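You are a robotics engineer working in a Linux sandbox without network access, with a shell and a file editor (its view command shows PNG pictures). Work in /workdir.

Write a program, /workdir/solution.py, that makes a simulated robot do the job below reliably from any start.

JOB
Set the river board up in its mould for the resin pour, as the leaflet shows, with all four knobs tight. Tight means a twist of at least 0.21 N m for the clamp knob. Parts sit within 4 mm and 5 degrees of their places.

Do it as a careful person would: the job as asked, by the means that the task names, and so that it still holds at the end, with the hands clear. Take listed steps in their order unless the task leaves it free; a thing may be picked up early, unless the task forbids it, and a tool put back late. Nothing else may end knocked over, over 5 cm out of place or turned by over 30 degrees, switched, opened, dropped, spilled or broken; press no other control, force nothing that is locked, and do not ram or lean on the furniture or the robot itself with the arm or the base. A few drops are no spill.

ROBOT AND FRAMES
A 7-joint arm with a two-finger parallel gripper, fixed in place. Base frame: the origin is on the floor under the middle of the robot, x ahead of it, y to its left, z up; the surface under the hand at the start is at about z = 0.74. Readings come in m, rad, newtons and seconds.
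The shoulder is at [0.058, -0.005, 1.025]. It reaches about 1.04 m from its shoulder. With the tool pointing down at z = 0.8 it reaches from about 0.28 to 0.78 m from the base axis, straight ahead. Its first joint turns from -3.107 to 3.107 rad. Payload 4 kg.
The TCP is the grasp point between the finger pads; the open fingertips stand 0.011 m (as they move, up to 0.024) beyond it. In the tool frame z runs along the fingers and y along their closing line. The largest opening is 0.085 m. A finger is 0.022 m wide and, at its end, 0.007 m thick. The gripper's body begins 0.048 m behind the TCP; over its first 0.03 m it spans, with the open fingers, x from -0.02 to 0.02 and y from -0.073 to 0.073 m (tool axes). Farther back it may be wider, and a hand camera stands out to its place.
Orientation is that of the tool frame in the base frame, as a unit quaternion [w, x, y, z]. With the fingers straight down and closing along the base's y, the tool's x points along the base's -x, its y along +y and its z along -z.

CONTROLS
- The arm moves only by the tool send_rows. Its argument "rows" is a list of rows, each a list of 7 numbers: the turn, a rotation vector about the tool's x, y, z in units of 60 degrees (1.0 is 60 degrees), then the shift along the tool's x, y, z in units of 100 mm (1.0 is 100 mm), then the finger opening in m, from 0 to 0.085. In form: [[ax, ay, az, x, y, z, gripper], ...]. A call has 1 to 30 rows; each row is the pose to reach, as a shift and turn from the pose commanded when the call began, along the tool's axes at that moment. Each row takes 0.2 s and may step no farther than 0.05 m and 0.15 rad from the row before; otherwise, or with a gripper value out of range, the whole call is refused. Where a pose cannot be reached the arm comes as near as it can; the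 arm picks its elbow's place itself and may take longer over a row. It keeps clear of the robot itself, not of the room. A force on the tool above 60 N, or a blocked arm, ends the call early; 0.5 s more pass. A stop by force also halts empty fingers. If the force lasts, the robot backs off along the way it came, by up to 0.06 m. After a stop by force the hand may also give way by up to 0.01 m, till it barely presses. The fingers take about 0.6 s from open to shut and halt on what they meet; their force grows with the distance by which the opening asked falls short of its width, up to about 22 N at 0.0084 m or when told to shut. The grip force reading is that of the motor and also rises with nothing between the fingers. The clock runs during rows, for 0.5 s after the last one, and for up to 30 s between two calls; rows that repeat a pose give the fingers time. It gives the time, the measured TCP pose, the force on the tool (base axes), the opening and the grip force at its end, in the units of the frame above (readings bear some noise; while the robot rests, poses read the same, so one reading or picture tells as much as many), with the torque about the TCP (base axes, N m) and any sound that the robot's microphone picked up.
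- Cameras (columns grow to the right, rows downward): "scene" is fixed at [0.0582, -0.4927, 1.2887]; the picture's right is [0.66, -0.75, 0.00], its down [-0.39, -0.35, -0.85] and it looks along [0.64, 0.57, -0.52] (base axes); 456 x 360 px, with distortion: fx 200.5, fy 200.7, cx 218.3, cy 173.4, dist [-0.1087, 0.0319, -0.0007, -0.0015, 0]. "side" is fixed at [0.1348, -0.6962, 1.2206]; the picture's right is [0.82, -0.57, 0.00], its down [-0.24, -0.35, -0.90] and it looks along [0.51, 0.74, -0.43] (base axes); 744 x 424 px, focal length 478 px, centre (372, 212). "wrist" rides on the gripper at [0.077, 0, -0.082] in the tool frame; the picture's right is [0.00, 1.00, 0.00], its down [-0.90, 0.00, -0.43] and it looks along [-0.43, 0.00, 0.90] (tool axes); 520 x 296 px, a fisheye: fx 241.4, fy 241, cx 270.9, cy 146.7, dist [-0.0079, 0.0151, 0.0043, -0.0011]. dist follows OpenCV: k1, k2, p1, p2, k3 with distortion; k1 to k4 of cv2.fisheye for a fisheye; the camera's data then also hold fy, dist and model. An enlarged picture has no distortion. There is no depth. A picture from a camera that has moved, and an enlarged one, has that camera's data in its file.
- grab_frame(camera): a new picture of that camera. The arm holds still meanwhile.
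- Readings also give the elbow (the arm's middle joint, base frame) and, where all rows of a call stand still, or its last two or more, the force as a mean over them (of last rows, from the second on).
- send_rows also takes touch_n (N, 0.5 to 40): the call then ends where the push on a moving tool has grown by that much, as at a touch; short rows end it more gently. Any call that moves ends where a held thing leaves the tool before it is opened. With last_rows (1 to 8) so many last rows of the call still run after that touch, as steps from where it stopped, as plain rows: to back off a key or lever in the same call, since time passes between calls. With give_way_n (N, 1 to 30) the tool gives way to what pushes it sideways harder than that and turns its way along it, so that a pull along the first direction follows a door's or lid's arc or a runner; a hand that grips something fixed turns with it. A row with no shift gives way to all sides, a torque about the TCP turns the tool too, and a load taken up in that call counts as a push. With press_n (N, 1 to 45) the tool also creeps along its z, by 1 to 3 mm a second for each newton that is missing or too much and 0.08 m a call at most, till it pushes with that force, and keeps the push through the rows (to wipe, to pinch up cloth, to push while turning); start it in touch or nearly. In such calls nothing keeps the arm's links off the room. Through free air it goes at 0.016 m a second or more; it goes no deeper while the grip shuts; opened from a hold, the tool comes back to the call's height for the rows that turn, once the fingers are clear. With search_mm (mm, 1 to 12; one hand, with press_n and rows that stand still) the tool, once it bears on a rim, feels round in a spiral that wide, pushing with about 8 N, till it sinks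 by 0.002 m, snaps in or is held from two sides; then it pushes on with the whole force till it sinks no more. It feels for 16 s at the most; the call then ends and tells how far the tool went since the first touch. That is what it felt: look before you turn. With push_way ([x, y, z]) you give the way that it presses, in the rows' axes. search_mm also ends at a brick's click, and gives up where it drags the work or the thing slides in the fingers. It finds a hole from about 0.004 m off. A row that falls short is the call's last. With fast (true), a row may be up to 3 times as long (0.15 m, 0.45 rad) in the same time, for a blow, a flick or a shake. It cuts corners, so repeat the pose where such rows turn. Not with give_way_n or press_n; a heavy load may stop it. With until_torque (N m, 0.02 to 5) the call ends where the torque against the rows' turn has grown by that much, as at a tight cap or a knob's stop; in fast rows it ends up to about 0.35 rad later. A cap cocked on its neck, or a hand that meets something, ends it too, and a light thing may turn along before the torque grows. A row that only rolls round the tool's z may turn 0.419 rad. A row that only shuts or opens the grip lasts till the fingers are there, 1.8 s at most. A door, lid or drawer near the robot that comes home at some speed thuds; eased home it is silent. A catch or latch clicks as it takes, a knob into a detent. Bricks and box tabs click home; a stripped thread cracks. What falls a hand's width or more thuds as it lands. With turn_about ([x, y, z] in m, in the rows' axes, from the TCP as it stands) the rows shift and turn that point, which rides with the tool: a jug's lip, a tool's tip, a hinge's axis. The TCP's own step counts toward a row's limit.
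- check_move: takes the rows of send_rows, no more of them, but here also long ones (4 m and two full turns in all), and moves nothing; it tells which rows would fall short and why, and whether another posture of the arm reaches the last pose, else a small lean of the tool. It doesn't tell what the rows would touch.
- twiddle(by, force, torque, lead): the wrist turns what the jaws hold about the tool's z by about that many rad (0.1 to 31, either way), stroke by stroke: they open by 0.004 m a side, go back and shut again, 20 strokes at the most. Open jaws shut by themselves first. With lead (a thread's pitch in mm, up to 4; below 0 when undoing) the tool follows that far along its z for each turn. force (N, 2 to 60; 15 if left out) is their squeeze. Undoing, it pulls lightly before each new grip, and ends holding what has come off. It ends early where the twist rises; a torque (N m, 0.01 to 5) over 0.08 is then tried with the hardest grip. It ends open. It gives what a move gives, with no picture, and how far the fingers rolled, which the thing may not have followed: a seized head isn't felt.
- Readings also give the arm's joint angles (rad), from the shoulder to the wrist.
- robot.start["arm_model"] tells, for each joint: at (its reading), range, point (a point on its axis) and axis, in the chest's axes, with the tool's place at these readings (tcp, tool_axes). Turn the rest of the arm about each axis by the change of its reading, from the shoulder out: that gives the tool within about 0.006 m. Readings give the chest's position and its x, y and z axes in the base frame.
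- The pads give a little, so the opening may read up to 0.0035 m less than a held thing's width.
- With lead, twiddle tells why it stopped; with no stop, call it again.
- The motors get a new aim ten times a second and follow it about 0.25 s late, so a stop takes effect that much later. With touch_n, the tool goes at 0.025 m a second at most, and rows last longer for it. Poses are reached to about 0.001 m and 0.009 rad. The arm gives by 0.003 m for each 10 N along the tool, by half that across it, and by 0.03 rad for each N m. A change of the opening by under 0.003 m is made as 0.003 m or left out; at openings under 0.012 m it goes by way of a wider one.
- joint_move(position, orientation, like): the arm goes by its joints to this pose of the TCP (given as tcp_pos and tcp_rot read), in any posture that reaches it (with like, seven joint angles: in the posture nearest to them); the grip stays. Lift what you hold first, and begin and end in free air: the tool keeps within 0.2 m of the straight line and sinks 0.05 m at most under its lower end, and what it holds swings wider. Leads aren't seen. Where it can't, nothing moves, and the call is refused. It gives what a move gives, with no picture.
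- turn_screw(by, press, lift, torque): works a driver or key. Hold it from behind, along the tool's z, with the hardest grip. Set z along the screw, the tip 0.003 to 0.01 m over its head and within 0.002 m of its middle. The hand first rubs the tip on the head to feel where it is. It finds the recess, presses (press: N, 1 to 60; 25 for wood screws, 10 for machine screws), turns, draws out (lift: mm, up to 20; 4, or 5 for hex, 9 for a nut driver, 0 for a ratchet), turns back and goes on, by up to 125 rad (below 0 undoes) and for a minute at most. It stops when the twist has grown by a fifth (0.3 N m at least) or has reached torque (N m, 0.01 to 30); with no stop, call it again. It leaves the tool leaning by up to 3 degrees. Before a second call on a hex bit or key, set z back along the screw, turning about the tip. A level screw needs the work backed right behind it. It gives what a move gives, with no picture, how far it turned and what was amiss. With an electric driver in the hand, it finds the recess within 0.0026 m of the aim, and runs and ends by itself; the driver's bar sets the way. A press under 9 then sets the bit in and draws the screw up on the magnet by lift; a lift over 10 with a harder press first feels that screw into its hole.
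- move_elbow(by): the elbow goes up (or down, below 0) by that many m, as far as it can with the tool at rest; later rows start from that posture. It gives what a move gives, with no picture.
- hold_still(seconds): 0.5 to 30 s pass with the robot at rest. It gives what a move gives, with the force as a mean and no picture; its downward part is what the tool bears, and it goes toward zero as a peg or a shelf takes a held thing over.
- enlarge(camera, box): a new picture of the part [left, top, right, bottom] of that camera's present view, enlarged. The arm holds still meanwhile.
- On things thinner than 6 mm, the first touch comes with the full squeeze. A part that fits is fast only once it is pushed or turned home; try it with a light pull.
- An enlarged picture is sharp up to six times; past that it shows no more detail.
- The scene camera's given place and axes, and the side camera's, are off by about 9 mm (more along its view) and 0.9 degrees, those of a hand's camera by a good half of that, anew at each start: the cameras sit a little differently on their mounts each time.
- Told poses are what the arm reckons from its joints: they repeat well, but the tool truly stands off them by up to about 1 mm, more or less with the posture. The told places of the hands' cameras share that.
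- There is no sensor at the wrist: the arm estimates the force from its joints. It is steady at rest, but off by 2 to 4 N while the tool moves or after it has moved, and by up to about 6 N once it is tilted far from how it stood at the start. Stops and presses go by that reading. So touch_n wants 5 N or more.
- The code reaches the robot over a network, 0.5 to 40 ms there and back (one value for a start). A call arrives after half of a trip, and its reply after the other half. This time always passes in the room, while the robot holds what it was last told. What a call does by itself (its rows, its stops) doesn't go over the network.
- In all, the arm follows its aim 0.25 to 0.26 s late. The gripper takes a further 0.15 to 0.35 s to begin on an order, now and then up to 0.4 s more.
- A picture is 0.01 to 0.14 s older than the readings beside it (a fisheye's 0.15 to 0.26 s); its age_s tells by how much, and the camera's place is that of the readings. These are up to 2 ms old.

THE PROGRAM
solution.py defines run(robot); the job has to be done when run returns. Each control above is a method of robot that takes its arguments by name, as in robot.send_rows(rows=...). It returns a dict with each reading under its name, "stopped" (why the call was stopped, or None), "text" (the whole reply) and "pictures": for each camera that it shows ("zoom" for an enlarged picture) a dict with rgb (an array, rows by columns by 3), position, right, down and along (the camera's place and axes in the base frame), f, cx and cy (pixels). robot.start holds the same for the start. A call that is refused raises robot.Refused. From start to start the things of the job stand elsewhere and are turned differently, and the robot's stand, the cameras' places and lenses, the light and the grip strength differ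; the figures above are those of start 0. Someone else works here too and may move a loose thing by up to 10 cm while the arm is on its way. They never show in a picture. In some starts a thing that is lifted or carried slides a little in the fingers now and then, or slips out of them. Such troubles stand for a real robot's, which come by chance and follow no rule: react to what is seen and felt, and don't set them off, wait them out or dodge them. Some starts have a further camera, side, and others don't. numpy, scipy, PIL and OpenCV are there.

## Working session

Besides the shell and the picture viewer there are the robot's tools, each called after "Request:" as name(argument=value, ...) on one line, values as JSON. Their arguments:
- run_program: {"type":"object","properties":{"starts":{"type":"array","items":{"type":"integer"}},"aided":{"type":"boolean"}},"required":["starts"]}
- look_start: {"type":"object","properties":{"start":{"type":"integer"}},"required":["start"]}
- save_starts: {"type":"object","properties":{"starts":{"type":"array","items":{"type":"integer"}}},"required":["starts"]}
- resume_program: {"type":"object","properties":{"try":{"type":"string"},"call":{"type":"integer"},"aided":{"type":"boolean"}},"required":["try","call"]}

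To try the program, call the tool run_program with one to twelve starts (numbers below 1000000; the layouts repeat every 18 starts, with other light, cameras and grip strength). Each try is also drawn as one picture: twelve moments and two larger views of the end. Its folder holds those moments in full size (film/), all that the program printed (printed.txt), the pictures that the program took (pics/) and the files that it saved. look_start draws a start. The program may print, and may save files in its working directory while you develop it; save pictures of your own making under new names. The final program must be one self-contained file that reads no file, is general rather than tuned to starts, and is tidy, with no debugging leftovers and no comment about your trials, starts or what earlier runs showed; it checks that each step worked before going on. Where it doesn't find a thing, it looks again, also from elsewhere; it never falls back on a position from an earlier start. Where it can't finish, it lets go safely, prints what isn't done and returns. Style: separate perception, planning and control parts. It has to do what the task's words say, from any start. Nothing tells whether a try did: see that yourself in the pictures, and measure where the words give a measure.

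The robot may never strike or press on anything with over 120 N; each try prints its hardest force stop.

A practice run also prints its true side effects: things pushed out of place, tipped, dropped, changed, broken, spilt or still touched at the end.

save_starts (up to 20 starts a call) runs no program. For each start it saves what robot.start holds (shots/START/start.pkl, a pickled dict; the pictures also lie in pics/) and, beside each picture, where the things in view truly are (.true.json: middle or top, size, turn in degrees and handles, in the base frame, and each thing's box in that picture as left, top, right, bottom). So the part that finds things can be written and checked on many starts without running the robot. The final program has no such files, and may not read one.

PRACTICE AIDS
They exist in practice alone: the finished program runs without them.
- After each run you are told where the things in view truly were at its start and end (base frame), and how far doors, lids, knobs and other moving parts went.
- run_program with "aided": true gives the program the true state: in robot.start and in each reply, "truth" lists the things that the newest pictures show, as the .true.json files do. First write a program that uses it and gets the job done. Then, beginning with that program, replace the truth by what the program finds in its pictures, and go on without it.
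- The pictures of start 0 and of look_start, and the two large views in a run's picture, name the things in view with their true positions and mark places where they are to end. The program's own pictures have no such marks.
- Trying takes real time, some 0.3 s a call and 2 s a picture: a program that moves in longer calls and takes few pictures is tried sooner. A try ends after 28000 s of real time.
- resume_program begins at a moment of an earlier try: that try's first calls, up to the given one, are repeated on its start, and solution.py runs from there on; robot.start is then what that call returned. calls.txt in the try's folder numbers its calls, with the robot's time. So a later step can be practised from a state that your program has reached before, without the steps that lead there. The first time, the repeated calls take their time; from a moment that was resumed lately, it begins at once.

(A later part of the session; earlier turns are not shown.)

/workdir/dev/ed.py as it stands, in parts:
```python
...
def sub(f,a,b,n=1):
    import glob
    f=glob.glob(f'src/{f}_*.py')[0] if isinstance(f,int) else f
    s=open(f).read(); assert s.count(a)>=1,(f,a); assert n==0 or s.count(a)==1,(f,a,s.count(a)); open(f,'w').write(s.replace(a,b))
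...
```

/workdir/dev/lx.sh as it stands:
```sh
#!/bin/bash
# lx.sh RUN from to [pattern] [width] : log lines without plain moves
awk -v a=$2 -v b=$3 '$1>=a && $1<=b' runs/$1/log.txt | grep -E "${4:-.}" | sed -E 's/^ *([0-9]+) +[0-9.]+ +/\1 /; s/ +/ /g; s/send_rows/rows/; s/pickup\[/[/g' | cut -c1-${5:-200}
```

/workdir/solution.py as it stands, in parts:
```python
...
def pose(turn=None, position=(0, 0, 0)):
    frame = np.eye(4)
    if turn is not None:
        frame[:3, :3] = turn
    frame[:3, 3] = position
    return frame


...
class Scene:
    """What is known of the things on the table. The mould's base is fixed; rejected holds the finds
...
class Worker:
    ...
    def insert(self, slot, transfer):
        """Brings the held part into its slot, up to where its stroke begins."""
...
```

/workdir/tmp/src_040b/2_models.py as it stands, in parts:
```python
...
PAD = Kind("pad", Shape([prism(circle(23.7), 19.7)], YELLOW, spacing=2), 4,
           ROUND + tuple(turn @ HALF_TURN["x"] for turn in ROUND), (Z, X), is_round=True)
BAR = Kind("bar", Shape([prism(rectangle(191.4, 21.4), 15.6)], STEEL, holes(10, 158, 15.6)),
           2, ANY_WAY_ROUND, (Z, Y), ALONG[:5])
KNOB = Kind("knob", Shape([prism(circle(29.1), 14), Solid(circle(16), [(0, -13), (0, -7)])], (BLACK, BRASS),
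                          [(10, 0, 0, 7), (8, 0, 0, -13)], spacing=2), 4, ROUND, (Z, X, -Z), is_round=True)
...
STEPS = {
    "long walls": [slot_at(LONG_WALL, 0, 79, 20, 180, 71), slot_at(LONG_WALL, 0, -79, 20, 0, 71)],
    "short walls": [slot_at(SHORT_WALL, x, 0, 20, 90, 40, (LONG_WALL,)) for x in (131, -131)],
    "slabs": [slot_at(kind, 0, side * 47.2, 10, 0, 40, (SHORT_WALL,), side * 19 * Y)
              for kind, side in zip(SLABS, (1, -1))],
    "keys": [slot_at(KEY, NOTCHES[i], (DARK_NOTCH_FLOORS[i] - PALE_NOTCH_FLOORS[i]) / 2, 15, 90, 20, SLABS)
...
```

```bash
cd /workdir && bash dev/lx.sh 042_start7021 1067 1800 '[<>!]|AUDIT|audit|review' | cut -c1-170 | grep -v 'search\|in_hand' | head -130; ls runs/042_start7021 runs/042_start7021/pics | head -30; cat dev/show.py
```

```text
1067 review [v1064 v1067] bar(624.2 -125.9 750.3 | -0.0 -0.7 95.8)q0.36 gone [bar(624.2 -125.9 750.3 | -0.0 -0.7 95.8)q0.36] 9.8s
1067 > clear_away [bar(628.0 -64.4 809.1 | -0.0 0.3 0.3)q0.73] 
1067 > inspect [bar(628.0 -64.4 809.1 | -0.0 0.3 0.3)q0.73 0] 
1073 review [v1070 v1073] bar(626.2 -65.2 808.8 | -0.2 0.3 -6.3)q0.51 gone [] 1.6s
1073 < staging bar(626.2 -65.2 808.8 | -0.2 0.3 -6.3)q0.51 -> transfer[[(0.0 0.0 19.1 | 0.0 0.0 180.0) w21.4 b13 o43.4 c0.64] goal(540.0 360.0 755.8 | 30.0 0.0 0.0) o31.4
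1073 > pick [bar(626.2 -65.2 808.8 | -0.2 0.3 -6.3)q0.51 [(0.0 0.0 19.1 | 0.0 0.0 180.0) w21.4 b13 o43.4 c0.64] [v1070 v1073]] 
1080 > pull [0.0623] 
1083 > leave_jammed [] 
1083 > release [0.0308] 
1089 ! leave_jammed the bar jammed
1089 ! pull the bar jammed
1089 ! pick the bar jammed
1089 ! clear_away the bar jammed
1089 > recover [] 
1089 > look_at_mould [] 
1095 > fill [slot pad[95. 47.]] 
1095 > survey [4] 
1116 review [v1098 v1101 v1104 v1107 v1110 v1113 v1116] None gone [] 0.7s
1116 > look_at_mould [0] 
1122 < find_at slot pad[95. 47.] -> pad(677.0 -64.3 791.3 | -90.1 -0.0 -0.0)q0.49
1122 > look_at_mould [0] 
1128 < find_at slot pad[95. 47.] -> pad(677.2 -64.1 792.0 | -90.1 -0.0 -0.0)q0.49
1128 > clear_away [bar(628.1 -64.6 808.4 | 0.1 -0.4 0.1)q0.52] 
1128 > inspect [bar(628.1 -64.6 808.4 | 0.1 -0.4 0.1)q0.52 0] 
1134 review [v1131 v1134] bar(628.7 -64.8 807.6 | -0.1 0.2 -1.4)q0.48 gone [] 1.0s
1134 < staging bar(628.7 -64.8 807.6 | -0.1 0.2 -1.4)q0.48 -> transfer[[(0.0 0.0 19.1 | 0.0 0.0 180.0) w21.4 b13 o35.4 c0.54] goal(540.0 360.0 755.8 | 30.0 0.0 0.0) o31.4
1134 > pick [bar(628.7 -64.8 807.6 | -0.1 0.2 -1.4)q0.48 [(0.0 0.0 19.1 | 0.0 0.0 180.0) w21.4 b13 o35.4 c0.54] [v1131 v1134]] 
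1141 > pull [0.0580] 
1144 > leave_jammed [] 
1144 > release [0.0300] 
1150 ! leave_jammed the bar jammed
1150 ! pull the bar jammed
1150 ! pick the bar jammed
1150 ! clear_away the bar jammed
1150 > recover [] 
1150 > look_at_mould [] 
1156 > fill [slot pad[ 95. -47.]] 
1156 > survey [-4] 
1179 review [v1159 v1163 v1167 v1170 v1173 v1176 v1179] None gone [bar(628.6 -64.6 808.0 | -0.1 -0.1 -0.1)q0.43] 17.6s
1179 > look_at_mould [60] 
1185 < find_at slot pad[ 95. -47.] -> pad(580.2 -63.2 790.2 | -90.1 -0.0 -0.0)q0.27
1185 > survey [8] 
1206 review [v1188 v1191 v1194 v1197 v1200 v1203 v1206] None gone [] 0.0s
1206 > look_at_mould [-60] 
1213 < find_at slot pad[ 95. -47.] -> pad(580.5 -63.0 790.9 | -90.1 0.0 -0.0)q0.06
1213 > survey [-12] 
1236 review [v1216 v1220 v1224 v1227 v1230 v1233 v1236] None gone [bar(911.2 296.5 757.8 | -7.2 -2.2 -4.3)q0.26] 10.3s
1236 > look_at_mould [0] 
1242 < find_at slot pad[ 95. -47.] -> pad(580.6 -63.0 791.0 | -90.1 0.0 0.0)q0.19
1242 > survey [16] 
1263 review [v1245 v1248 v1251 v1254 v1257 v1260 v1263] None gone [] 0.0s
1263 > look_at_mould [60] 
1269 < find_at slot pad[ 95. -47.] -> pad(580.3 -63.3 790.3 | -90.1 0.0 -0.0)q0.28
1269 > survey [0] 
1292 review [v1272 v1276 v1280 v1283 v1286 v1289 v1292] None gone [] 0.0s
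1292 > look_at_mould [-60] 
1298 < find_at slot pad[ 95. -47.] -> pad(580.3 -63.1 790.5 | -90.1 -0.0 -0.0)q0.07
1298 > survey [4] 
1319 review [v1301 v1304 v1307 v1310 v1313 v1316 v1319] None gone [] 0.0s
1319 > look_at_mould [0] 
1325 < find_at slot pad[ 95. -47.] -> pad(580.4 -63.0 790.4 | -90.1 0.0 -0.0)q0.20
1325 ! fill no pad was found
1325 > recover [] 
1325 > look_at_mould [] 
1331 audit slot pad[95. 47.] -> pad(677.1 -64.2 791.1 | -90.1 -0.0 0.0)q0.13
1337 audit slot pad[95. 47.] -> pad(677.3 -64.0 790.2 | -90.1 -0.0 -0.0)q0.05
1337 AUDIT lost [slot pad[95. 47.]] won [] base base(627.9 29.8 760.2 | -90.1 0.0 0.0)q0.81
1337 > fill [slot pad[95. 47.]] 
1337 > survey [-8] 
1359 review [v1340 v1343 v1347 v1350 v1353 v1356 v1359] None gone [bar(859.7 -103.8 748.2 | 170.3 6.8 72.2)q0.21] 10.2s
1359 > look_at_mould [60] 
1365 < find_at slot pad[95. 47.] -> pad(677.0 -64.2 790.9 | -90.1 -0.1 -0.0)q0.48
1365 > look_at_mould [0] 
1371 < find_at slot pad[95. 47.] -> pad(677.2 -64.5 790.8 | -90.1 -0.0 -0.0)q0.46
1371 > clear_away [bar(628.0 -64.9 808.1 | -0.1 0.1 -2.3)q0.61] 
1371 > inspect [bar(628.0 -64.9 808.1 | -0.1 0.1 -2.3)q0.61 0] 
1377 review [v1374 v1377] bar(625.9 -65.2 809.2 | -0.2 0.2 -6.1)q0.53 gone [] 0.7s
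1377 < staging bar(625.9 -65.2 809.2 | -0.2 0.2 -6.1)q0.53 -> transfer[[(0.0 0.0 19.1 | 0.0 0.0 180.0) w21.4 b13 o43.4 c0.64] goal(540.0 360.0 755.8 | 30.0 0.0 0.0) o31.4
1377 > pick [bar(625.9 -65.2 809.2 | -0.2 0.2 -6.1)q0.53 [(0.0 0.0 19.1 | 0.0 0.0 180.0) w21.4 b13 o43.4 c0.64] [v1374 v1377]] 
1384 > pull [0.0617] 
1387 > leave_jammed [] 
1387 > release [0.0308] 
1393 ! leave_jammed the bar jammed
1393 ! pull the bar jammed
1393 ! pick the bar jammed
1393 ! clear_away the bar jammed
1393 > recover [] 
1393 > look_at_mould [] 
1399 > fill [slot pad[ 95. -47.]] 
1399 > survey [-4] 
1421 review [v1402 v1405 v1409 v1412 v1415 v1418 v1421] None gone [] 0.5s
1421 > look_at_mould [60] 
1427 < find_at slot pad[ 95. -47.] -> pad(580.4 -63.1 790.6 | -90.1 0.0 0.0)q0.57
1427 > look_at_mould [0] 
1433 < find_at slot pad[ 95. -47.] -> pad(580.3 -63.1 790.9 | -90.1 0.0 -0.0)q0.54
1433 > fill [slot bar[95. 0.]] 
1433 > inspect [bar(628.6 -65.1 807.9 | -0.1 -0.1 -5.2)q0.46 0] 
1439 review [v1436 v1439] bar(631.4 -65.3 808.5 | -0.1 0.3 -6.2)q0.46 gone [] 1.0s
1439 < transfer bar(631.4 -65.3 808.5 | -0.1 0.3 -6.2)q0.46 -> transfer[[(0.0 0.0 19.1 | 0.0 0.0 180.0) w21.4 b13 o43.4 c0.64] goal(628.1 -64.8 808.2 | -0.2 0.0 0.0) o31.
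1439 > pick [bar(631.4 -65.3 808.5 | -0.1 0.3 -6.2)q0.46 [(0.0 0.0 19.1 | 0.0 0.0 180.0) w21.4 b13 o43.4 c0.64] [v1436 v1439]] 
1446 > pull [0.0623] 
1449 > leave_jammed [] 
1449 > release [0.0308] 
1455 ! leave_jammed the bar jammed
1455 ! pull the bar jammed
1455 ! pick the bar jammed
1455 ! fill the bar jammed
1455 > recover [] 
1455 > look_at_mould [] 
1461 > fill [slot bar[95. 0.]] 
1461 > inspect [bar(631.6 -64.5 807.3 | -0.0 -0.0 0.0)q0.35 0] 
1467 review [v1464 v1467] bar(631.0 -65.3 808.4 | -0.2 -0.0 -6.7)q0.49 gone [] 1.0s
1467 < transfer bar(631.0 -65.3 808.4 | -0.2 -0.0 -6.7)q0.49 -> transfer[[(0.0 0.0 19.1 | 0.0 0.0 180.0) w21.4 b13 o43.4 c0.65] goal(628.1 -64.8 808.2 | -0.2 0.0 0.0) o31
1467 > pick [bar(631.0 -65.3 808.4 | -0.2 -0.0 -6.7)q0.49 [(0.0 0.0 19.1 | 0.0 0.0 180.0) w21.4 b13 o43.4 c0.65] [v1464 v1467]] 
1474 > pull [0.0621] 
1477 > leave_jammed [] 
1477 > release [0.0308] 
1483 ! leave_jammed the bar jammed
1483 ! pull the bar jammed
1483 ! pick the bar jammed
1483 ! fill the bar jammed
1483 > recover [] 
1483 > look_at_mould [] 
1489 > fill [slot bar[95. 0.]] 
1489 > inspect [bar(631.2 -64.5 807.1 | -0.0 0.0 0.0)q0.35 0] 
1495 review [v1492 v1495] bar(628.0 -63.6 808.9 | -0.1 0.1 6.1)q0.49 gone [] 1.1s
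1495 < transfer bar(628.0 -63.6 808.9 | -0.1 0.1 6.1)q0.49 -> transfer[[(0.0 0.0 19.1 | 0.0 0.0 180.0) w21.4 b13 o35.4 c0.64] goal(628.1 -64.8 808.2 | -0.2 0.0 0.0) o31.4
1495 > pick [bar(628.0 -63.6 808.9 | -0.1 0.1 6.1)q0.49 [(0.0 0.0 19.1 | 0.0 0.0 180.0) w21.4 b13 o35.4 c0.64] [v1492 v1495]] 
1502 > pull [0.0614] 
1505 > leave_jammed [] 
runs/042_start7021:
calls.txt
film
film.png
log.pkl
log.txt
pics
printed.txt
solution.py

runs/042_start7021/pics:
1001_zoom.json
1001_zoom.png
1005_zoom.json
1005_zoom.png
1009_zoom.json
1009_zoom.png
1012_zoom.json
1012_zoom.png
1015_zoom.json
1015_zoom.png
1018_zoom.json
1018_zoom.png
1021_zoom.json
1021_zoom.png
1024_zoom.json
1024_zoom.png
1027_zoom.json
1027_zoom.png
1030_zoom.json
# show.py run cols size n1 n2 ... (n+ : draw the scene as known at the next picture; n- : no overlay)
from util import *
R=recs(sys.argv[1]); ns=sorted(R); ims=[]
for a in sys.argv[4:]:
    n=int(a.strip('+-')); n=min(ns,key=lambda x:abs(x-n)); v=R[n].view()
    sc=R[ns[min(ns.index(n)+1,len(ns)-1)] if a.endswith('+') else n].scene()
    ims.append(show(sc,v,[] if a.endswith('-') else None))
grid(ims,int(sys.argv[2]),size=int(sys.argv[3]))
```

```bash
cd /workdir && bash dev/lx.sh 040_start7021 600 1200 '[<>!]|AUDIT|audit' | cut -c1-170 | grep -v 'search\|in_hand' | head -120
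```

```text
603 > lower [(628.5 -64.8 827.8 | -0.2 -0.4 -180.0) 0.0310] 
605 < lower -> 0.0164 
605 > work_in [(628.3 -64.6 808.0 | -0.1 0.0 0.0) 10] 
608 < work_in -> 0.0003 
608 > release [0.0314] 
610 > look_at_mould [0] 
616 < find_at slot bar[95. 0.] -> bar(628.0 -64.6 808.1 | -0.0 -0.1 -0.2)q0.69
616 > fill [slot bar[-95. 0.]] 
616 > inspect [bar(660.3 -177.4 756.2 | 0.1 0.0 0.0)q0.72 0] 
622 < transfer bar(660.5 -176.7 756.0 | 0.1 -0.1 5.4)q0.72 -> transfer[[(0.0 0.0 19.1 | 0.0 0.0 180.0) w21.4 b13 o30.4 c1.08] goal(628.7 125.2 808.0 | -0.1 0.0 0.0) o31.4
622 > pick [bar(660.5 -176.7 756.0 | 0.1 -0.1 5.4)q0.72 [(0.0 0.0 19.1 | 0.0 0.0 180.0) w21.4 b13 o30.4 c1.08] [v619 v622]] 
630 > insert [slot bar[-95. 0.] transfer[[(0.0 0.0 19.1 | 0.0 0.0 180.0) w21.4 b13 o30.4 c1.08] goal(628.7 125.2 808.0 | -0.1 0.0 0.0) o31.4 c1.08]] 
634 > lower [(628.8 125.4 826.2 | -0.0 -0.2 180.0) 0.0310] 
636 < lower -> 0.0087 
636 > work_in [(628.5 125.4 808.0 | -0.0 0.0 0.0) 10] 
639 < work_in -> 0.0023 
639 > release [0.0314] 
641 > look_at_mould [0] 
647 < find_at slot bar[-95. 0.] -> bar(629.0 124.0 808.8 | -0.1 -0.0 0.0)q0.68
647 > fill [slot knob[95. 79.]] 
647 > inspect [knob(572.7 -272.7 761.1 | 170.8 0.0 -0.0)q0.63 0] 
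653 < transfer knob(572.4 -272.4 761.4 | 168.6 -0.0 0.0)q0.76 -> transfer[[(0.0 0.0 18.6 | 75.0 0.0 180.0) w29.0 b12 o51.0 c0.66] goal(708.1 -64.8 837.5 | -90.1 0.0 0.0) 
653 > pick [knob(572.4 -272.4 761.4 | 168.6 -0.0 0.0)q0.76 [(0.0 0.0 18.6 | 75.0 0.0 180.0) w29.0 b12 o51.0 c0.66] [v650 v653]] 
661 > insert [slot knob[95. 79.] transfer[[(0.0 0.0 18.6 | 75.0 0.0 180.0) w29.0 b12 o51.0 c0.66] goal(708.1 -64.8 837.5 | -90.1 0.0 0.0) o39.0 c0.66]] 
666 > lower [(707.8 -65.0 856.0 | -15.1 0.3 -180.0) 0.0065] 
668 < lower -> -0.0010 
668 > release [0.0390] 
670 > screw_down [slot knob[95. 79.] knob(706.9 -64.8 836.6 | -90.2 0.2 0.0)q0.75] 
679 > look_at_mould [0] 
686 < find_at slot knob[95. 79.] -> knob(707.3 -65.1 828.8 | -90.1 0.5 -0.5)q0.58
686 > fill [slot knob[-95. 79.]] 
686 > inspect [knob(483.4 -416.2 760.7 | -169.7 0.0 0.0)q0.63 0] 
692 < transfer knob(483.9 -415.4 761.1 | 10.7 0.0 -0.0)q0.74 -> transfer[[(-0.0 0.0 18.6 | 180.0 0.0 180.0) w29.1 b12 o51.1 c0.86] goal(708.2 125.5 837.5 | -165.1 0.0 0.0
692 > pick [knob(483.9 -415.4 761.1 | 10.7 0.0 -0.0)q0.74 [(-0.0 0.0 18.6 | 180.0 0.0 180.0) w29.1 b12 o51.1 c0.86] [v689 v692]] 
701 > insert [slot knob[-95. 79.] transfer[[(-0.0 0.0 18.6 | 180.0 0.0 180.0) w29.1 b12 o51.1 c0.86] goal(708.2 125.5 837.5 | -165.1 0.0 0.0) o39.0 c0.86]] 
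707 > lower [(708.2 125.1 857.1 | 14.9 0.0 -180.0) 0.0065] 
710 < lower -> -0.0008 
710 > release [0.0390] 
712 > screw_down [slot knob[-95. 79.] knob(707.5 124.9 836.7 | -164.8 0.0 0.1)q0.62] 
721 > look_at_mould [0] 
727 < find_at slot knob[-95. 79.] -> knob(707.8 125.2 828.3 | -90.0 -0.9 -0.0)q0.72
727 > fill [slot knob[ 95. -79.]] 
727 > inspect [knob(460.5 -341.7 761.1 | -2.6 -0.0 -0.0)q0.58 0] 
733 < transfer knob(460.8 -341.5 761.3 | -179.8 -0.1 0.0)q0.77 -> transfer[[(0.0 0.0 18.6 | 75.0 0.0 180.0) w29.0 b12 o51.0 c0.62] goal(548.7 -64.6 837.5 | -90.1 0.0 0.0)
733 > pick [knob(460.8 -341.5 761.3 | -179.8 -0.1 0.0)q0.77 [(0.0 0.0 18.6 | 75.0 0.0 180.0) w29.0 b12 o51.0 c0.62] [v730 v733]] 
741 > insert [slot knob[ 95. -79.] transfer[[(0.0 0.0 18.6 | 75.0 0.0 180.0) w29.0 b12 o51.0 c0.62] goal(548.7 -64.6 837.5 | -90.1 0.0 0.0) o39.0 c0.62]] 
745 > lower [(549.1 -64.5 856.0 | -15.1 0.2 -180.0) 0.0065] 
747 < lower -> -0.0014 
747 > release [0.0390] 
749 > screw_down [slot knob[ 95. -79.] knob(548.5 -64.6 836.1 | -90.2 -0.0 0.0)q0.75] 
760 > look_at_mould [0] 
769 < find_at slot knob[ 95. -79.] -> knob(549.1 -65.1 828.3 | -90.2 0.0 0.8)q0.67
769 > fill [slot knob[-95. -79.]] 
769 > survey [-4] 
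791 > inspect [knob(539.1 -453.1 755.5 | -102.5 -90.0 -172.6)q0.50 0] 
797 < staging knob(538.9 -452.4 754.4 | -112.5 -90.0 -160.8)q0.50 -> transfer[[(23.4 13.6 15.6 | -150.0 -60.0 180.0) w27.3 b9 o36.3 c5.48] goal(520.0 -340.0 761.0 | -150.
797 > pick [knob(538.9 -452.4 754.4 | -112.5 -90.0 -160.8)q0.50 [(23.4 13.6 15.6 | -150.0 -60.0 180.0) w27.3 b9 o36.3 c5.48] [v794 v797]] 
804 ! pick the fingers didn't close on the knob
804 ! fill the fingers didn't close on the knob
804 > recover [] 
806 > fill [slot knob[-95. -79.]] 
806 > inspect [knob(538.7 -452.3 754.4 | -95.7 -89.9 -177.7)q0.50 60] 
813 > inspect [knob(546.8 -440.2 755.2 | 172.7 -90.0 -177.4)q0.53 0] 
819 > survey [8] 
840 > look_at_mould [-60] 
846 < find_at slot knob[-95. -79.] -> knob(548.0 129.5 829.3 | -90.0 0.4 -0.6)q0.06
846 > survey [-12] 
867 > inspect [knob(572.6 -83.4 794.5 | 90.5 -90.0 -179.8)q0.53 0] 
873 > survey [16] 
894 ! fill no knob was found
894 > recover [] 
894 > fill [slot knob[-95. -79.]] 
894 > inspect [knob(546.5 -441.9 754.5 | 171.8 -90.0 -178.0)q0.43 0] 
900 > survey [0] 
921 > look_at_mould [-60] 
927 < find_at slot knob[-95. -79.] -> knob(548.2 129.4 829.4 | -90.1 0.3 -0.5)q0.06
927 > survey [4] 
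948 > inspect [knob(546.5 -441.4 755.2 | -2.9 -90.0 -3.0)q0.49 0] 
955 > survey [-8] 
976 > look_at_mould [60] 
982 < find_at slot knob[-95. -79.] -> knob(550.9 127.1 828.7 | -90.1 -0.1 0.2)q0.05
982 > survey [12] 
1003 > look_at_mould [-60] 
1009 < find_at slot knob[-95. -79.] -> knob(548.2 129.1 829.6 | -90.0 0.2 -0.4)q0.06
1009 ! fill no knob was found
1009 > recover [] 
1009 > look_at_mould [] 
1015 > fill [slot knob[-95. -79.]] 
1015 > survey [-16] 
1038 > inspect [knob(546.6 -441.5 755.4 | 176.8 -90.0 177.7)q0.48 0] 
1044 < staging knob(546.1 -439.7 754.5 | -8.2 -89.9 3.6)q0.46 -> transfer[[(20.4 0.0 11.8 | 180.0 -60.0 180.0) w29.1 b16 o51.1 c4.38] goal(520.0 -280.0 761.0 | 60.0 0.0 0
1044 > pick [knob(546.1 -439.7 754.5 | -8.2 -89.9 3.6)q0.46 [(20.4 0.0 11.8 | 180.0 -60.0 180.0) w29.1 b16 o51.1 c4.38] [v1041 v1044]] 
1053 > set_down [(520.0 -280.0 761.0 | 60.0 0.0 0.0) 0.0391] 
1057 > lower [(530.2 -262.4 774.7 | -119.9 -60.0 179.8) 0.0040] 
1060 < lower -> -0.0002 
1060 > release [0.0391] 
1062 > inspect [knob(520.6 -280.1 760.9 | 59.6 0.4 -0.1)q0.75] 
1069 < transfer knob(519.3 -279.5 760.8 | 60.7 0.0 0.0)q0.74 -> transfer[[(-0.0 0.0 18.6 | 150.0 0.0 180.0) w29.0 b12 o51.0 c0.80] goal(549.1 125.8 837.5 | -135.1 0.0 0.0
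1069 > pick [knob(519.3 -279.5 760.8 | 60.7 0.0 0.0)q0.74 [(-0.0 0.0 18.6 | 150.0 0.0 180.0) w29.0 b12 o51.0 c0.80] [v1066 v1069]] 
1077 > insert [slot knob[-95. -79.] transfer[[(-0.0 0.0 18.6 | 150.0 0.0 180.0) w29.0 b12 o51.0 c0.80] goal(549.1 125.8 837.5 | -135.1 0.0 0.0) o39.0 c0.80]] 
1082 > lower [(550.0 125.9 856.1 | 14.9 -0.2 -180.0) 0.0065] 
1085 < lower -> -0.0015 
1085 > release [0.0390] 
1087 > screw_down [slot knob[-95. -79.] knob(548.6 125.3 835.9 | -135.1 -0.2 0.2)q0.69] 
1097 > look_at_mould [0] 
1105 < find_at slot knob[-95. -79.] -> knob(549.7 125.5 828.6 | -90.1 -0.5 0.2)q0.56
1105 > retighten [] 
1105 > screw_down [slot knob[95. 79.] knob(707.3 -65.1 829.0 | -90.1 0.0 -0.0)q0.58] 
1113 > screw_down [slot knob[-95. 79.] knob(707.8 125.2 829.0 | -90.0 -0.0 -0.0)q0.72] 
1121 > screw_down [slot knob[ 95. -79.] knob(549.1 -65.1 829.0 | -90.2 0.0 0.0)q0.67] 
1128 > screw_down [slot knob[-95. -79.] knob(549.7 125.5 829.0 | -90.1 -0.0 0.0)q0.56] 
```

```bash
cd /workdir && cat src/7_job.py && sed -n 345,640p src/4_sight.py
```

```text
# ======================================================================================
# Job
# ======================================================================================

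TRIES_PER_SLOT, SURVEYS_PER_SLOT = 30, 15
HEADINGS = (0, 60, -60)              # how the hand is turned for a first look, and for further ones


class Job:
    """Fills the mould's slots in the leaflet's order."""

    def __init__(self, robot):
        self.worker = Worker(robot)
        self.scene, self.planner, self.arm = self.worker.scene, self.worker.planner, self.worker.arm
        self.setbacks = (Setback, robot.Refused)
        self.surveys, self.is_tight = 0, False

    def begin(self):
        self.scene.search_parts(self.worker.explore())

    def look_around(self, slot):
        """Looks for a part anew, each time from other places: all over the table, and then on the mould."""
        worker, scene = self.worker, self.scene
        self.surveys += 1
        if self.surveys % 3 == 0:
            scene.readmit()
        views = worker.survey((-1) ** self.surveys * 4 * (self.surveys % 5))
        scene.review(views)
        scene.search_parts(views)
        if not scene.loose_of(slot.kind):
            views = worker.look_at_mould(HEADINGS[self.surveys % 3])
            part = scene.find_at(slot, views)
            if scene.shortfall(slot, part) is None:
                scene.search_near(scene.base.position, slot.kind, views)
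            else:
                scene.loose.append(part)

    def choose(self, slot):
        """A loose part for a slot, as measured from close by, and the views that show it.
        One that lies on the mould is in the way, so it goes first."""
        scene = self.scene
        for _ in range(6):
            if not scene.loose_of(slot.kind):
                self.look_around(slot)
                continue
            part = max(scene.loose_of(slot.kind), key=lambda thing: (
                thing.quality + 0.3 * upward(thing)[2] - 0.2 * thing.setbacks + scene.is_over_mould(thing.pose)))
            if scene.shortfall(slot, part) is not None:
                return part, []
            with self.blaming(part, is_doubtful=True):
                views = self.worker.inspect(part, HEADINGS[part.setbacks % 3])
            if part in scene.loose:
                scene.find_top_of(part)
                return part, views
            scene.reject(part)
        raise Setback(f"no {slot.kind.name} was found")

    @contextlib.contextmanager
    def blaming(self, part, is_doubtful):
        """Counts a setback against a find; a doubtful one is given up after three of them."""
        try:
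            yield
        except Setback:
            part.setbacks += 1
            if is_doubtful and part.setbacks >= 3:
                self.scene.reject(part)
            raise

    def plan_for(self, slot, part):
        """The next thing to do with a part: bring it to its slot, set it down more handily, or drag it free."""
        planner, up = self.planner, upward(part)
        goals, ups = [self.scene.entry(slot) @ turn for turn in slot.kind.same], (*next_rests(up), up)
        plan = ((part.setbacks % 3 == 2 and planner.drag(part, ups))
                or (up[2] > 0 and planner.transfer(part, goals, 30 * DEG, hover_height(slot)))
                or planner.staging(part, ups) or planner.drag(part, ups))
        if not plan:
            raise Setback(f"there is no way to take the {part.kind.name}")
        return plan

    def bring(self, slot):
        """Brings a part into the slot, in as many moves as that needs. Returns the part as it was left."""
        worker, scene = self.worker, self.scene
        part, views = self.choose(slot)
        for _ in range(8):
            if scene.shortfall(slot, part) is not None:
                scene.loose.remove(part)
                return part
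            with self.blaming(part, is_doubtful=part.quality < GOOD):
                plan = self.plan_for(slot, part)
                if isinstance(plan, Drag):
                    worker.drag(part, plan)
                    part.setbacks = 0
                else:
                    worker.pick(part, plan.pickup, views)
            if worker.held and plan.is_final:
                worker.insert(slot, plan)
                return worker.release(plan.opening)
            if worker.held:
                part = worker.set_down(plan.goal, plan.opening)
            views = worker.inspect(part)
            if part not in scene.loose:
                part, views = self.choose(slot)
        raise Setback(f"the {slot.kind.name} couldn't be turned the right way up")

    def fill(self, slot):
        """Brings a part to its slot, pushes or screws it home if it needs that, and checks it."""
        worker, scene = self.worker, self.scene
        part = self.bring(slot)
        is_there, is_fast = True, slot.kind is not KNOB
        for heading in HEADINGS:
            if is_there and slot.kind is KNOB:
                is_fast = worker.screw_down(slot, part)
            elif is_there and slot.kind in SLABS:
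                worker.push_home(slot, part)
            views = worker.look_at_mould(heading)
            scene.measure_guides(slot, views, [part])
            part = scene.find_at(slot, views)
            if is_fast and scene.is_home(slot, part):
                scene.claim(slot, part)
                self.audit(views)
                return
            is_there = scene.shortfall(slot, part) is not None
        scene.search_near(part.position, slot.kind, views)
        self.audit(views)
        raise Setback(f"the {slot.kind.name} doesn't sit fast in its place")

    def audit(self, views):
        """Checks the whole mould, and takes a closer look at each part that seems to have shifted."""
        scene, look_closely = self.scene, self.worker.look_closely
        shifted = [slot for slot in scene.doubted(views) if not scene.confirm(slot, look_closely(scene.placed[slot]))]
        scene.vacate(shifted, views)

    def clear_away(self, part):
        """Takes a part off the mould and sets it down on the table."""
        worker, up = self.worker, upward(part)
        with self.blaming(part, is_doubtful=False):
            views = worker.inspect(part, HEADINGS[part.setbacks % 3])
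            if part not in self.scene.loose:
                return
            plan = self.planner.staging(part, (*next_rests(up), up))
            if not plan:
                raise Setback(f"there is no way to take the {part.kind.name} off the mould")
            worker.pick(part, plan.pickup, views)
        worker.inspect(worker.set_down(plan.goal, plan.opening))
        self.audit(worker.look_at_mould())

    def retighten(self):
        """Goes round the knobs once more, as tightening one may ease another."""
        for slot in STEPS["knobs"]:
            if not any(self.worker.screw_down(slot, self.scene.placed[slot]) for _ in range(3)):
                raise Setback("a knob doesn't stay tight")
        self.is_tight = True

    def recover(self):
        """Empties the hand and gets it clear; looks for a part that has slipped out of it, and at what
        that may have shifted."""
        worker, arm, scene = self.worker, self.arm, self.scene
        if worker.held and arm.width > 4 * MM:
            worker.put_aside()
        elif worker.held:
            lost, worker.held = worker.held.moved(arm.tool), None
            worker.lift(STANDOFF)
            arm.grip(MAX_OPENING)
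            place = lost.position * (1, 1, 0) + scene.base.position * Z
            scene.search_near(place, lost.kind, worker.look_at(place, 0.33, (-0.05, 0.05)))
        else:
            is_near = scene.is_over_mould(arm.aim)
            if self.planner.obstacles().clearance(worker.bodies(), arm.aim, 0.02) < 0.02:
                arm.grip(min(arm.width + 0.01, MAX_OPENING))
                arm.go(arm.aim @ shift(-STANDOFF * Z), 0.015)
            if not is_near:
                return
        self.audit(worker.look_at_mould())

    def assemble(self):
        """Works on the first empty slot until none is left. False if one of them keeps failing."""
        scene, tries, is_troubled = self.scene, collections.Counter(), False
        while scene.empty_slots():
            slot = scene.empty_slots()[0]
            tries[slot] += 1
            if tries[slot] > TRIES_PER_SLOT or self.surveys > SURVEYS_PER_SLOT:
                return False
            strays = scene.strays()
            try:
                if is_troubled:
                    self.recover()
                elif strays:
                    self.clear_away(strays[0])
                else:
                    self.fill(slot)
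                    self.surveys = 0
                is_troubled = False
            except self.setbacks as setback:
                print(f"Setback: {setback}.")
                is_troubled = True
        return True

    def undone(self):
        """What is left to do, in words."""
        counts = {name: sum(slot not in self.scene.placed for slot in slots) for name, slots in STEPS.items()}
        return ([f"placing {count} of the {name}" for name, count in counts.items() if count]
                + ["tightening all four knobs"] * (not self.is_tight))

    def finish(self):
        """Lets go of what is still held and lifts the hand clear."""
        worker = self.worker
        if worker.held and self.arm.width > 4 * MM:
            worker.let_go()
        worker.held = None
        worker.lift(0.08)

    def do(self):
        try:
            self.begin()
            if self.assemble():
                self.retighten()
        except self.setbacks as setback:
            print(f"Setback: {setback}.")
        self.finish()
        undone = "; ".join(self.undone())
        print(f"Not done: {undone}." if undone else "The board is set up and its knobs are tight.")


def run(robot):
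    Job(robot).do()
        return Thing(held.shape, inverse(view.tool) @ best.pose, held.kind, best.quality)


class Scene:
    """What is known of the things on the table. The mould's base is fixed; rejected holds the finds
    that turned out to be false or of no use, so that a search doesn't bring them up again.
    least is the quality that a loose part has to show from close by."""

    def __init__(self):
        self.sight = Sight(TABLE_HEIGHT)
        self.base, self.least = None, DOUBTFUL
        self.fixtures, self.loose, self.rejected, self.placed = [], [], [], {}

    def things(self, without=None):
        every = [self.base, *self.fixtures, *self.loose, *self.placed.values()]
        return [thing for thing in every if thing is not None and thing is not without]

    def loose_of(self, kind):
        return [thing for thing in self.loose if thing.kind is kind]

    def empty_slots(self):
        return [slot for slot in itertools.chain(*STEPS.values()) if slot not in self.placed]

    def missing(self, kind):
        return kind.count - sum(thing.kind is kind for thing in self.things())

    def reject(self, thing):
        if thing in self.loose:
            self.loose.remove(thing)
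        self.rejected.append(thing)

    def take(self, thing):
        """Records a part as being in the hand. What was rejected where it lay was no false find."""
        self.loose.remove(thing)
        self.rejected = [other for other in self.rejected if not other.overlaps(thing)]

    def readmit(self):
        """Asks for less until the next part is placed, forgets what was rejected, and takes the better
        finds back where a part is still missing."""
        self.least = max(self.least - 0.06, PLAUSIBLE)
        for thing in distinct(self.rejected, [*self.loose, *self.placed.values()], self.least):
            if self.missing(thing.kind) > 0:
                self.loose.append(replace(thing, setbacks=0))
        self.rejected = []

    def is_over_mould(self, frame):
        return self.base.shape.solids[0].outline_distance((inverse(self.base.pose) @ frame)[None, :3, 3])[0] < 0

    def search_fixtures(self, views):
        """Finds the table's top, the base, the leaflet and the trays."""
        self.sight.find_top(views)
        self.fixtures = []
        if self.base is None:
            self.base = next(iter(self.sight.search(BASE, views, WORK_AREA, [], 1, (0,))), None)
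        for kinds, count, support in (([LEAFLET], 1, 4 * MM), (TRAYS, 2, 0)):
            self.fixtures += self.sight.search_fixture(kinds, count, support, views, self.things())

    def search_parts(self, views, area=WORK_AREA, kinds=KIT, supports=(4 * MM,), least=PLAUSIBLE):
        """Finds the parts that aren't accounted for."""
        for kind in kinds:
            if self.missing(kind) > 0:
                shunned = [thing for thing in self.rejected if thing.kind is kind]
                found = self.sight.search(kind, views, area, self.things(), self.missing(kind), supports, shunned)
                self.loose += [thing for thing in found if thing.quality > least]

    def search_near(self, position, kind, views):
        """Looks for a part that was moved or dropped, also on top of other things."""
        area = (position[:2] - 0.18, position[:2] + 0.18)
        self.search_parts(views, area, [kind], np.array([4, 22, 42, 60]) * MM, self.least)

    def find_top_of(self, thing):
        """A part that looks the same either way up and has toppled off a tray has its top away from that.
        Its pose is made to say so, and it then gets stood up as it stood before."""
        flips = [thing.pose @ turn for turn in thing.kind.same if turn[2, 2] < 0]
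        ends = carry(thing.pose, np.outer((1, -1), Z) * 5 * MM)
        gaps = [tray.distance(ends, 1) for tray in self.fixtures if tray.kind in TRAYS]
        if flips and gaps and abs(thing.pose[2, 2]) < 0.7 and not thing.is_on_end and np.argmin(gaps) % 2 == 0:
            thing.pose = max(flips, key=lambda flip: flip[2, :3] @ thing.pose[2, :3])

    def review(self, views, wanted=None):
        """Measures the wanted part anew and checks that the other loose parts in view are where they were."""
        gone = []
        for thing in list(self.loose):
            others = self.things(thing)
            best = self.sight.best_outline(views, thing, others)
            if thing is wanted or (best.share > 0.5 and best.score() < GOOD):
                found = self.sight.settle(thing.kind, thing.pose, views, others, thorough=thing is wanted)
                thing.pose, thing.quality = found.pose, found.quality
                if thing.quality < (self.least / 2 if thing.is_on_end else self.least):    # end-on, little of it shows
                    self.loose.remove(thing)
                    gone.append(thing)
        for thing in gone:
            self.search_near(thing.position, thing.kind, views)

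    def measure_guides(self, slot, views, held=()):
        """Measures anew the base with its studs, and the parts that guide another into its slot.
        Returns how well each of them matched."""
        qualities = []
        for thing in [self.base, *(self.placed[guide] for guide in dict.fromkeys(self.guides(slot)))]:
            doubt = (0.7 * MM, 0.7 * MM, 0.1 * MM, 1e-6, 1e-6, 0.003)
            found = self.sight.refine(thing.kind, thing.pose, views, [*self.things(thing), *held], doubt)
            qualities.append(found.quality)
            if found.quality > DOUBTFUL:
                thing.pose = found.pose
        return np.array(qualities)

    def follow_base(self, views):
        """Finds the base again where it has been pushed; the parts on it have gone along."""
        doubts = [(off, off, 1e-6, 1e-6, 1e-6, 8 * off) for off in (MM, 4 * MM, 12 * MM)]
        fits = [self.sight.refine(BASE, self.base.pose, views, self.things(self.base), doubt) for doubt in doubts]
        found = max(fits, key=lambda thing: thing.quality)
        if found.quality > max(fits[0].quality + 0.1, PLAUSIBLE):
            step = found.pose @ inverse(self.base.pose)
            for thing in (self.base, *self.placed.values()):
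                thing.pose = step @ thing.pose

    def guides(self, slot):
        """The filled slot that guides each end of a part."""
        options = [other for other in self.placed if other.kind in slot.guides]
        return [min(options, key=lambda other: Body(other.kind.shape, other.pose).distance(end[None], 1)[0])
                for end in ends_of(slot)] if options else []

    def goal(self, slot):
        """Where a part belongs, going by the base and by the parts that guide its ends.
        Nothing confines a pad, so it goes midway between the two."""
        goal, guides = self.base.pose @ slot.pose, self.guides(slot)
        if not guides:
            return goal
        first, last = (carry(self.placed[guide].pose @ inverse(guide.pose), end) * (1, 1, 0)
                       for guide, end in zip(guides, ends_of(slot)))
        turn = align(goal[:3, 0], unit(last - first))[:3, :3]
        guided = pose(turn @ goal[:3, :3], (first + last) / 2 + goal[2, 3] * Z)
        return blend(goal, guided, 0.5) if slot.kind is PAD else guided

    def entry(self, slot, share=1):
        """Where a part is set down: short of its place by the stroke that follows, or by a share of it."""
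        return shift(-share * self.base.pose[:3, :3] @ slot.stroke) @ self.goal(slot)

    def find_at(self, slot, views):
        """The best match of a slot's part at its place, or else somewhere along its stroke."""
        others = self.things(self.placed.get(slot))
        tilt = 0.002 if slot.kind is PAD else min(0.5 * MM / slot.kind.shape.radius, 0.015)
        best = None
        for share, off in itertools.product((0, 0.35, 0.7, 1) if slot.stroke.any() else (0,), (1.5 * MM, 4 * MM)):
            doubt = (off, off, off / 2, tilt, tilt, 10 * off)
            thing = self.sight.refine(slot.kind, self.entry(slot, share), views, others, doubt)
            if best is None or thing.quality > best.quality + 0.05:
                best = thing
        return best

    def in_slot(self, slot, thing):
        """Of the poses in which a part looks as it does, the one that is turned least from the slot's."""
        place = self.base.pose @ slot.pose
        return min((thing.pose @ turn for turn in slot.kind.same), key=lambda like: apart(like, place)[1])

    def shortfall(self, slot, thing):
        """How much of its stroke a part that lies in a slot still has to go; None if it doesn't lie in it."""
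        like = inverse(self.base.pose) @ self.in_slot(slot, thing)
        place = blend(slot.pose, inverse(self.base.pose) @ self.goal(slot), 0.5)
        turned = np.arccos(min(like[2, 2], 1)) if slot.kind.is_round else apart(like, place)[1]
        miss, way = (place - like)[:3, 3], unit(slot.stroke)
        miss[2] = min(miss[2], 0)                # it can't be lower than its place
        ahead = np.clip(miss @ way, 0, slot.stroke @ way + 3 * MM)
        x, y, z = miss - ahead * way
        is_in_line = np.hypot(x, y) < 3 * MM and abs(z) < 4 * MM and turned < 4 * DEG
        return ahead if is_in_line and thing.quality > PLAUSIBLE else None

    def confirm(self, slot, views, least=PLAUSIBLE):
        """Whether the views show a slot's part in its place, with at least that quality. If so, it counts as placed."""
        found = self.find_at(slot, views)
        is_confirmed = found.quality > least and self.is_home(slot, found)
        if is_confirmed:
            self.claim(slot, found)
        return is_confirmed

    def doubted(self, views):
        """Checks the whole mould, where a part that had been lost sight of may turn out to be in its place.
        Returns the slots whose parts seem to have shifted."""
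        self.follow_base(views)
        for slot in self.empty_slots():
            if self.missing(slot.kind) > 0:
                self.confirm(slot, views, GOOD)
        outlines = {slot: self.sight.best_outline(views, part, self.things(part))
                    for slot, part in self.placed.items() if part.kind is not KNOB}
        return [slot for slot, outline in outlines.items()
                if outline.share > 0.5 and outline.score() < GOOD and not self.confirm(slot, views)]

    def vacate(self, slots, views):
        """Counts the parts of these slots as loose again, and looks where they are."""
        for part in [self.placed.pop(slot) for slot in slots]:
            self.search_near(part.position, part.kind, views)

    def strays(self):
        """The loose parts on the mould that are in the way of the next step, the topmost first.
        A slab can't go back in while there are keys, so these then count as loose too."""
        kind = self.empty_slots()[0].kind
        if kind in SLABS and self.loose_of(kind):
            self.loose += [self.placed.pop(slot) for slot in STEPS["keys"] if slot in self.placed]
        found = [thing for thing in self.loose
                 if self.is_over_mould(thing.pose) and thing.quality > DOUBTFUL and thing.setbacks < 3]
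        return [] if [thing.kind for thing in found] == [kind] else sorted(found, key=lambda thing: -thing.top)

    def is_home(self, slot, thing):
        shortfall = self.shortfall(slot, thing)
        return shortfall is not None and shortfall < 2.5 * MM

    def claim(self, slot, thing):
        """Records a part as placed."""
        like = self.in_slot(slot, thing)
        like[2, 3] = self.goal(slot)[2, 3]
        self.placed[slot], self.least = replace(thing, pose=levelled(like)), DOUBTFUL


def ends_of(slot):
    return carry(slot.pose, np.outer((-0.5, 0.5), X) * slot.kind.shape.size[0])
```

```bash
cd /workdir && grep -n "^BAR\|^PAD\|^KNOB\|^STEPS" -A1 src/2_models.py | head -30 && cat > tmp/e44.py <<'EOF'
import sys; sys.path.insert(0,'dev')
from ed import *
sub(4, '''    def doubted(self, views):
''', '''    def is_clamped(self, slot):
        """Whether a knob is down at the end of the mould where this knob, bar or pad is. It has to stay then."""
        ends = [knob.pose[0, 3] > 0 for knob in STEPS["knobs"] if knob in self.placed]
        return slot.kind in (PAD, BAR, KNOB) and (slot.pose[0, 3] > 0) in ends

    def doubted(self, views):
''')
sub(4, '''for slot, part in self.placed.items() if part.kind is not KNOB}''', '''for slot, part in self.placed.items() if not self.is_clamped(slot)}''')
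EOF
python tmp/e44.py && python dev/build.py final && awk 'length>120' solution.py | wc -l && wc -l solution.py && grep -n "hook\|pickle\|open(\|truth\|debug" solution.py | head; python - <<'EOF'
import importlib.util, numpy as np
spec=importlib.util.spec_from_file_location('s','/workdir/solution.py'); s=importlib.util.module_from_spec(spec); spec.loader.exec_module(s)
sc=s.Scene()
print([ (k, sum(sc.is_clamped(x) for x in v)) for k,v in s.STEPS.items()])
sc.placed[s.STEPS['knobs'][0]]=None
print([ (k, [bool(sc.is_clamped(x)) for x in v]) for k,v in s.STEPS.items()])
print([ (k, [tuple(np.round(x.pose[:2,3]*1000)) for x in v]) for k,v in s.STEPS.items() if k in('pads','bars','knobs')])
EOF
rm -rf tmp/src_043; cp -r src tmp/src_043
```

```text
115:PAD = Kind("pad", Shape([prism(circle(23.7), 19.7)], YELLOW, spacing=2), 4,
116-           ROUND + tuple(turn @ HALF_TURN["x"] for turn in ROUND), (Z, X), is_round=True)
117:BAR = Kind("bar", Shape([prism(rectangle(191.4, 21.4), 15.6)], STEEL, holes(10, 158, 15.6)),
118-           2, ANY_WAY_ROUND, (Z, Y), ALONG[:5])
119:KNOB = Kind("knob", Shape([prism(circle(29.1), 14), Solid(circle(16), [(0, -13), (0, -7)])], (BLACK, BRASS),
120-                          [(10, 0, 0, 7), (8, 0, 0, -13)], spacing=2), 4, ROUND, (Z, X, -Z), is_round=True)
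--
139:STEPS = {
140-    "long walls": [slot_at(LONG_WALL, 0, 79, 20, 180, 71), slot_at(LONG_WALL, 0, -79, 20, 0, 71)],
0
2288 solution.py
[('long walls', 0), ('short walls', 0), ('slabs', 0), ('keys', 0), ('pads', 0), ('bars', 0), ('knobs', 0)]
[('long walls', [False, False]), ('short walls', [False, False]), ('slabs', [False, False]), ('keys', [False, False, False]), ('pads', [True, False, True, False]), ('bars', [True, False]), ('knobs', [True, False, True, False])]
[('pads', [(np.float64(95.0), np.float64(47.0)), (np.float64(-95.0), np.float64(47.0)), (np.float64(95.0), np.float64(-47.0)), (np.float64(-95.0), np.float64(-47.0))]), ('bars', [(np.float64(95.0), np.float64(0.0)), (np.float64(-95.0), np.float64(0.0))]), ('knobs', [(np.float64(95.0), np.float64(79.0)), (np.float64(-95.0), np.float64(79.0)), (np.float64(95.0), np.float64(-79.0)), (np.float64(-95.0), np.float64(-79.0))])]
```

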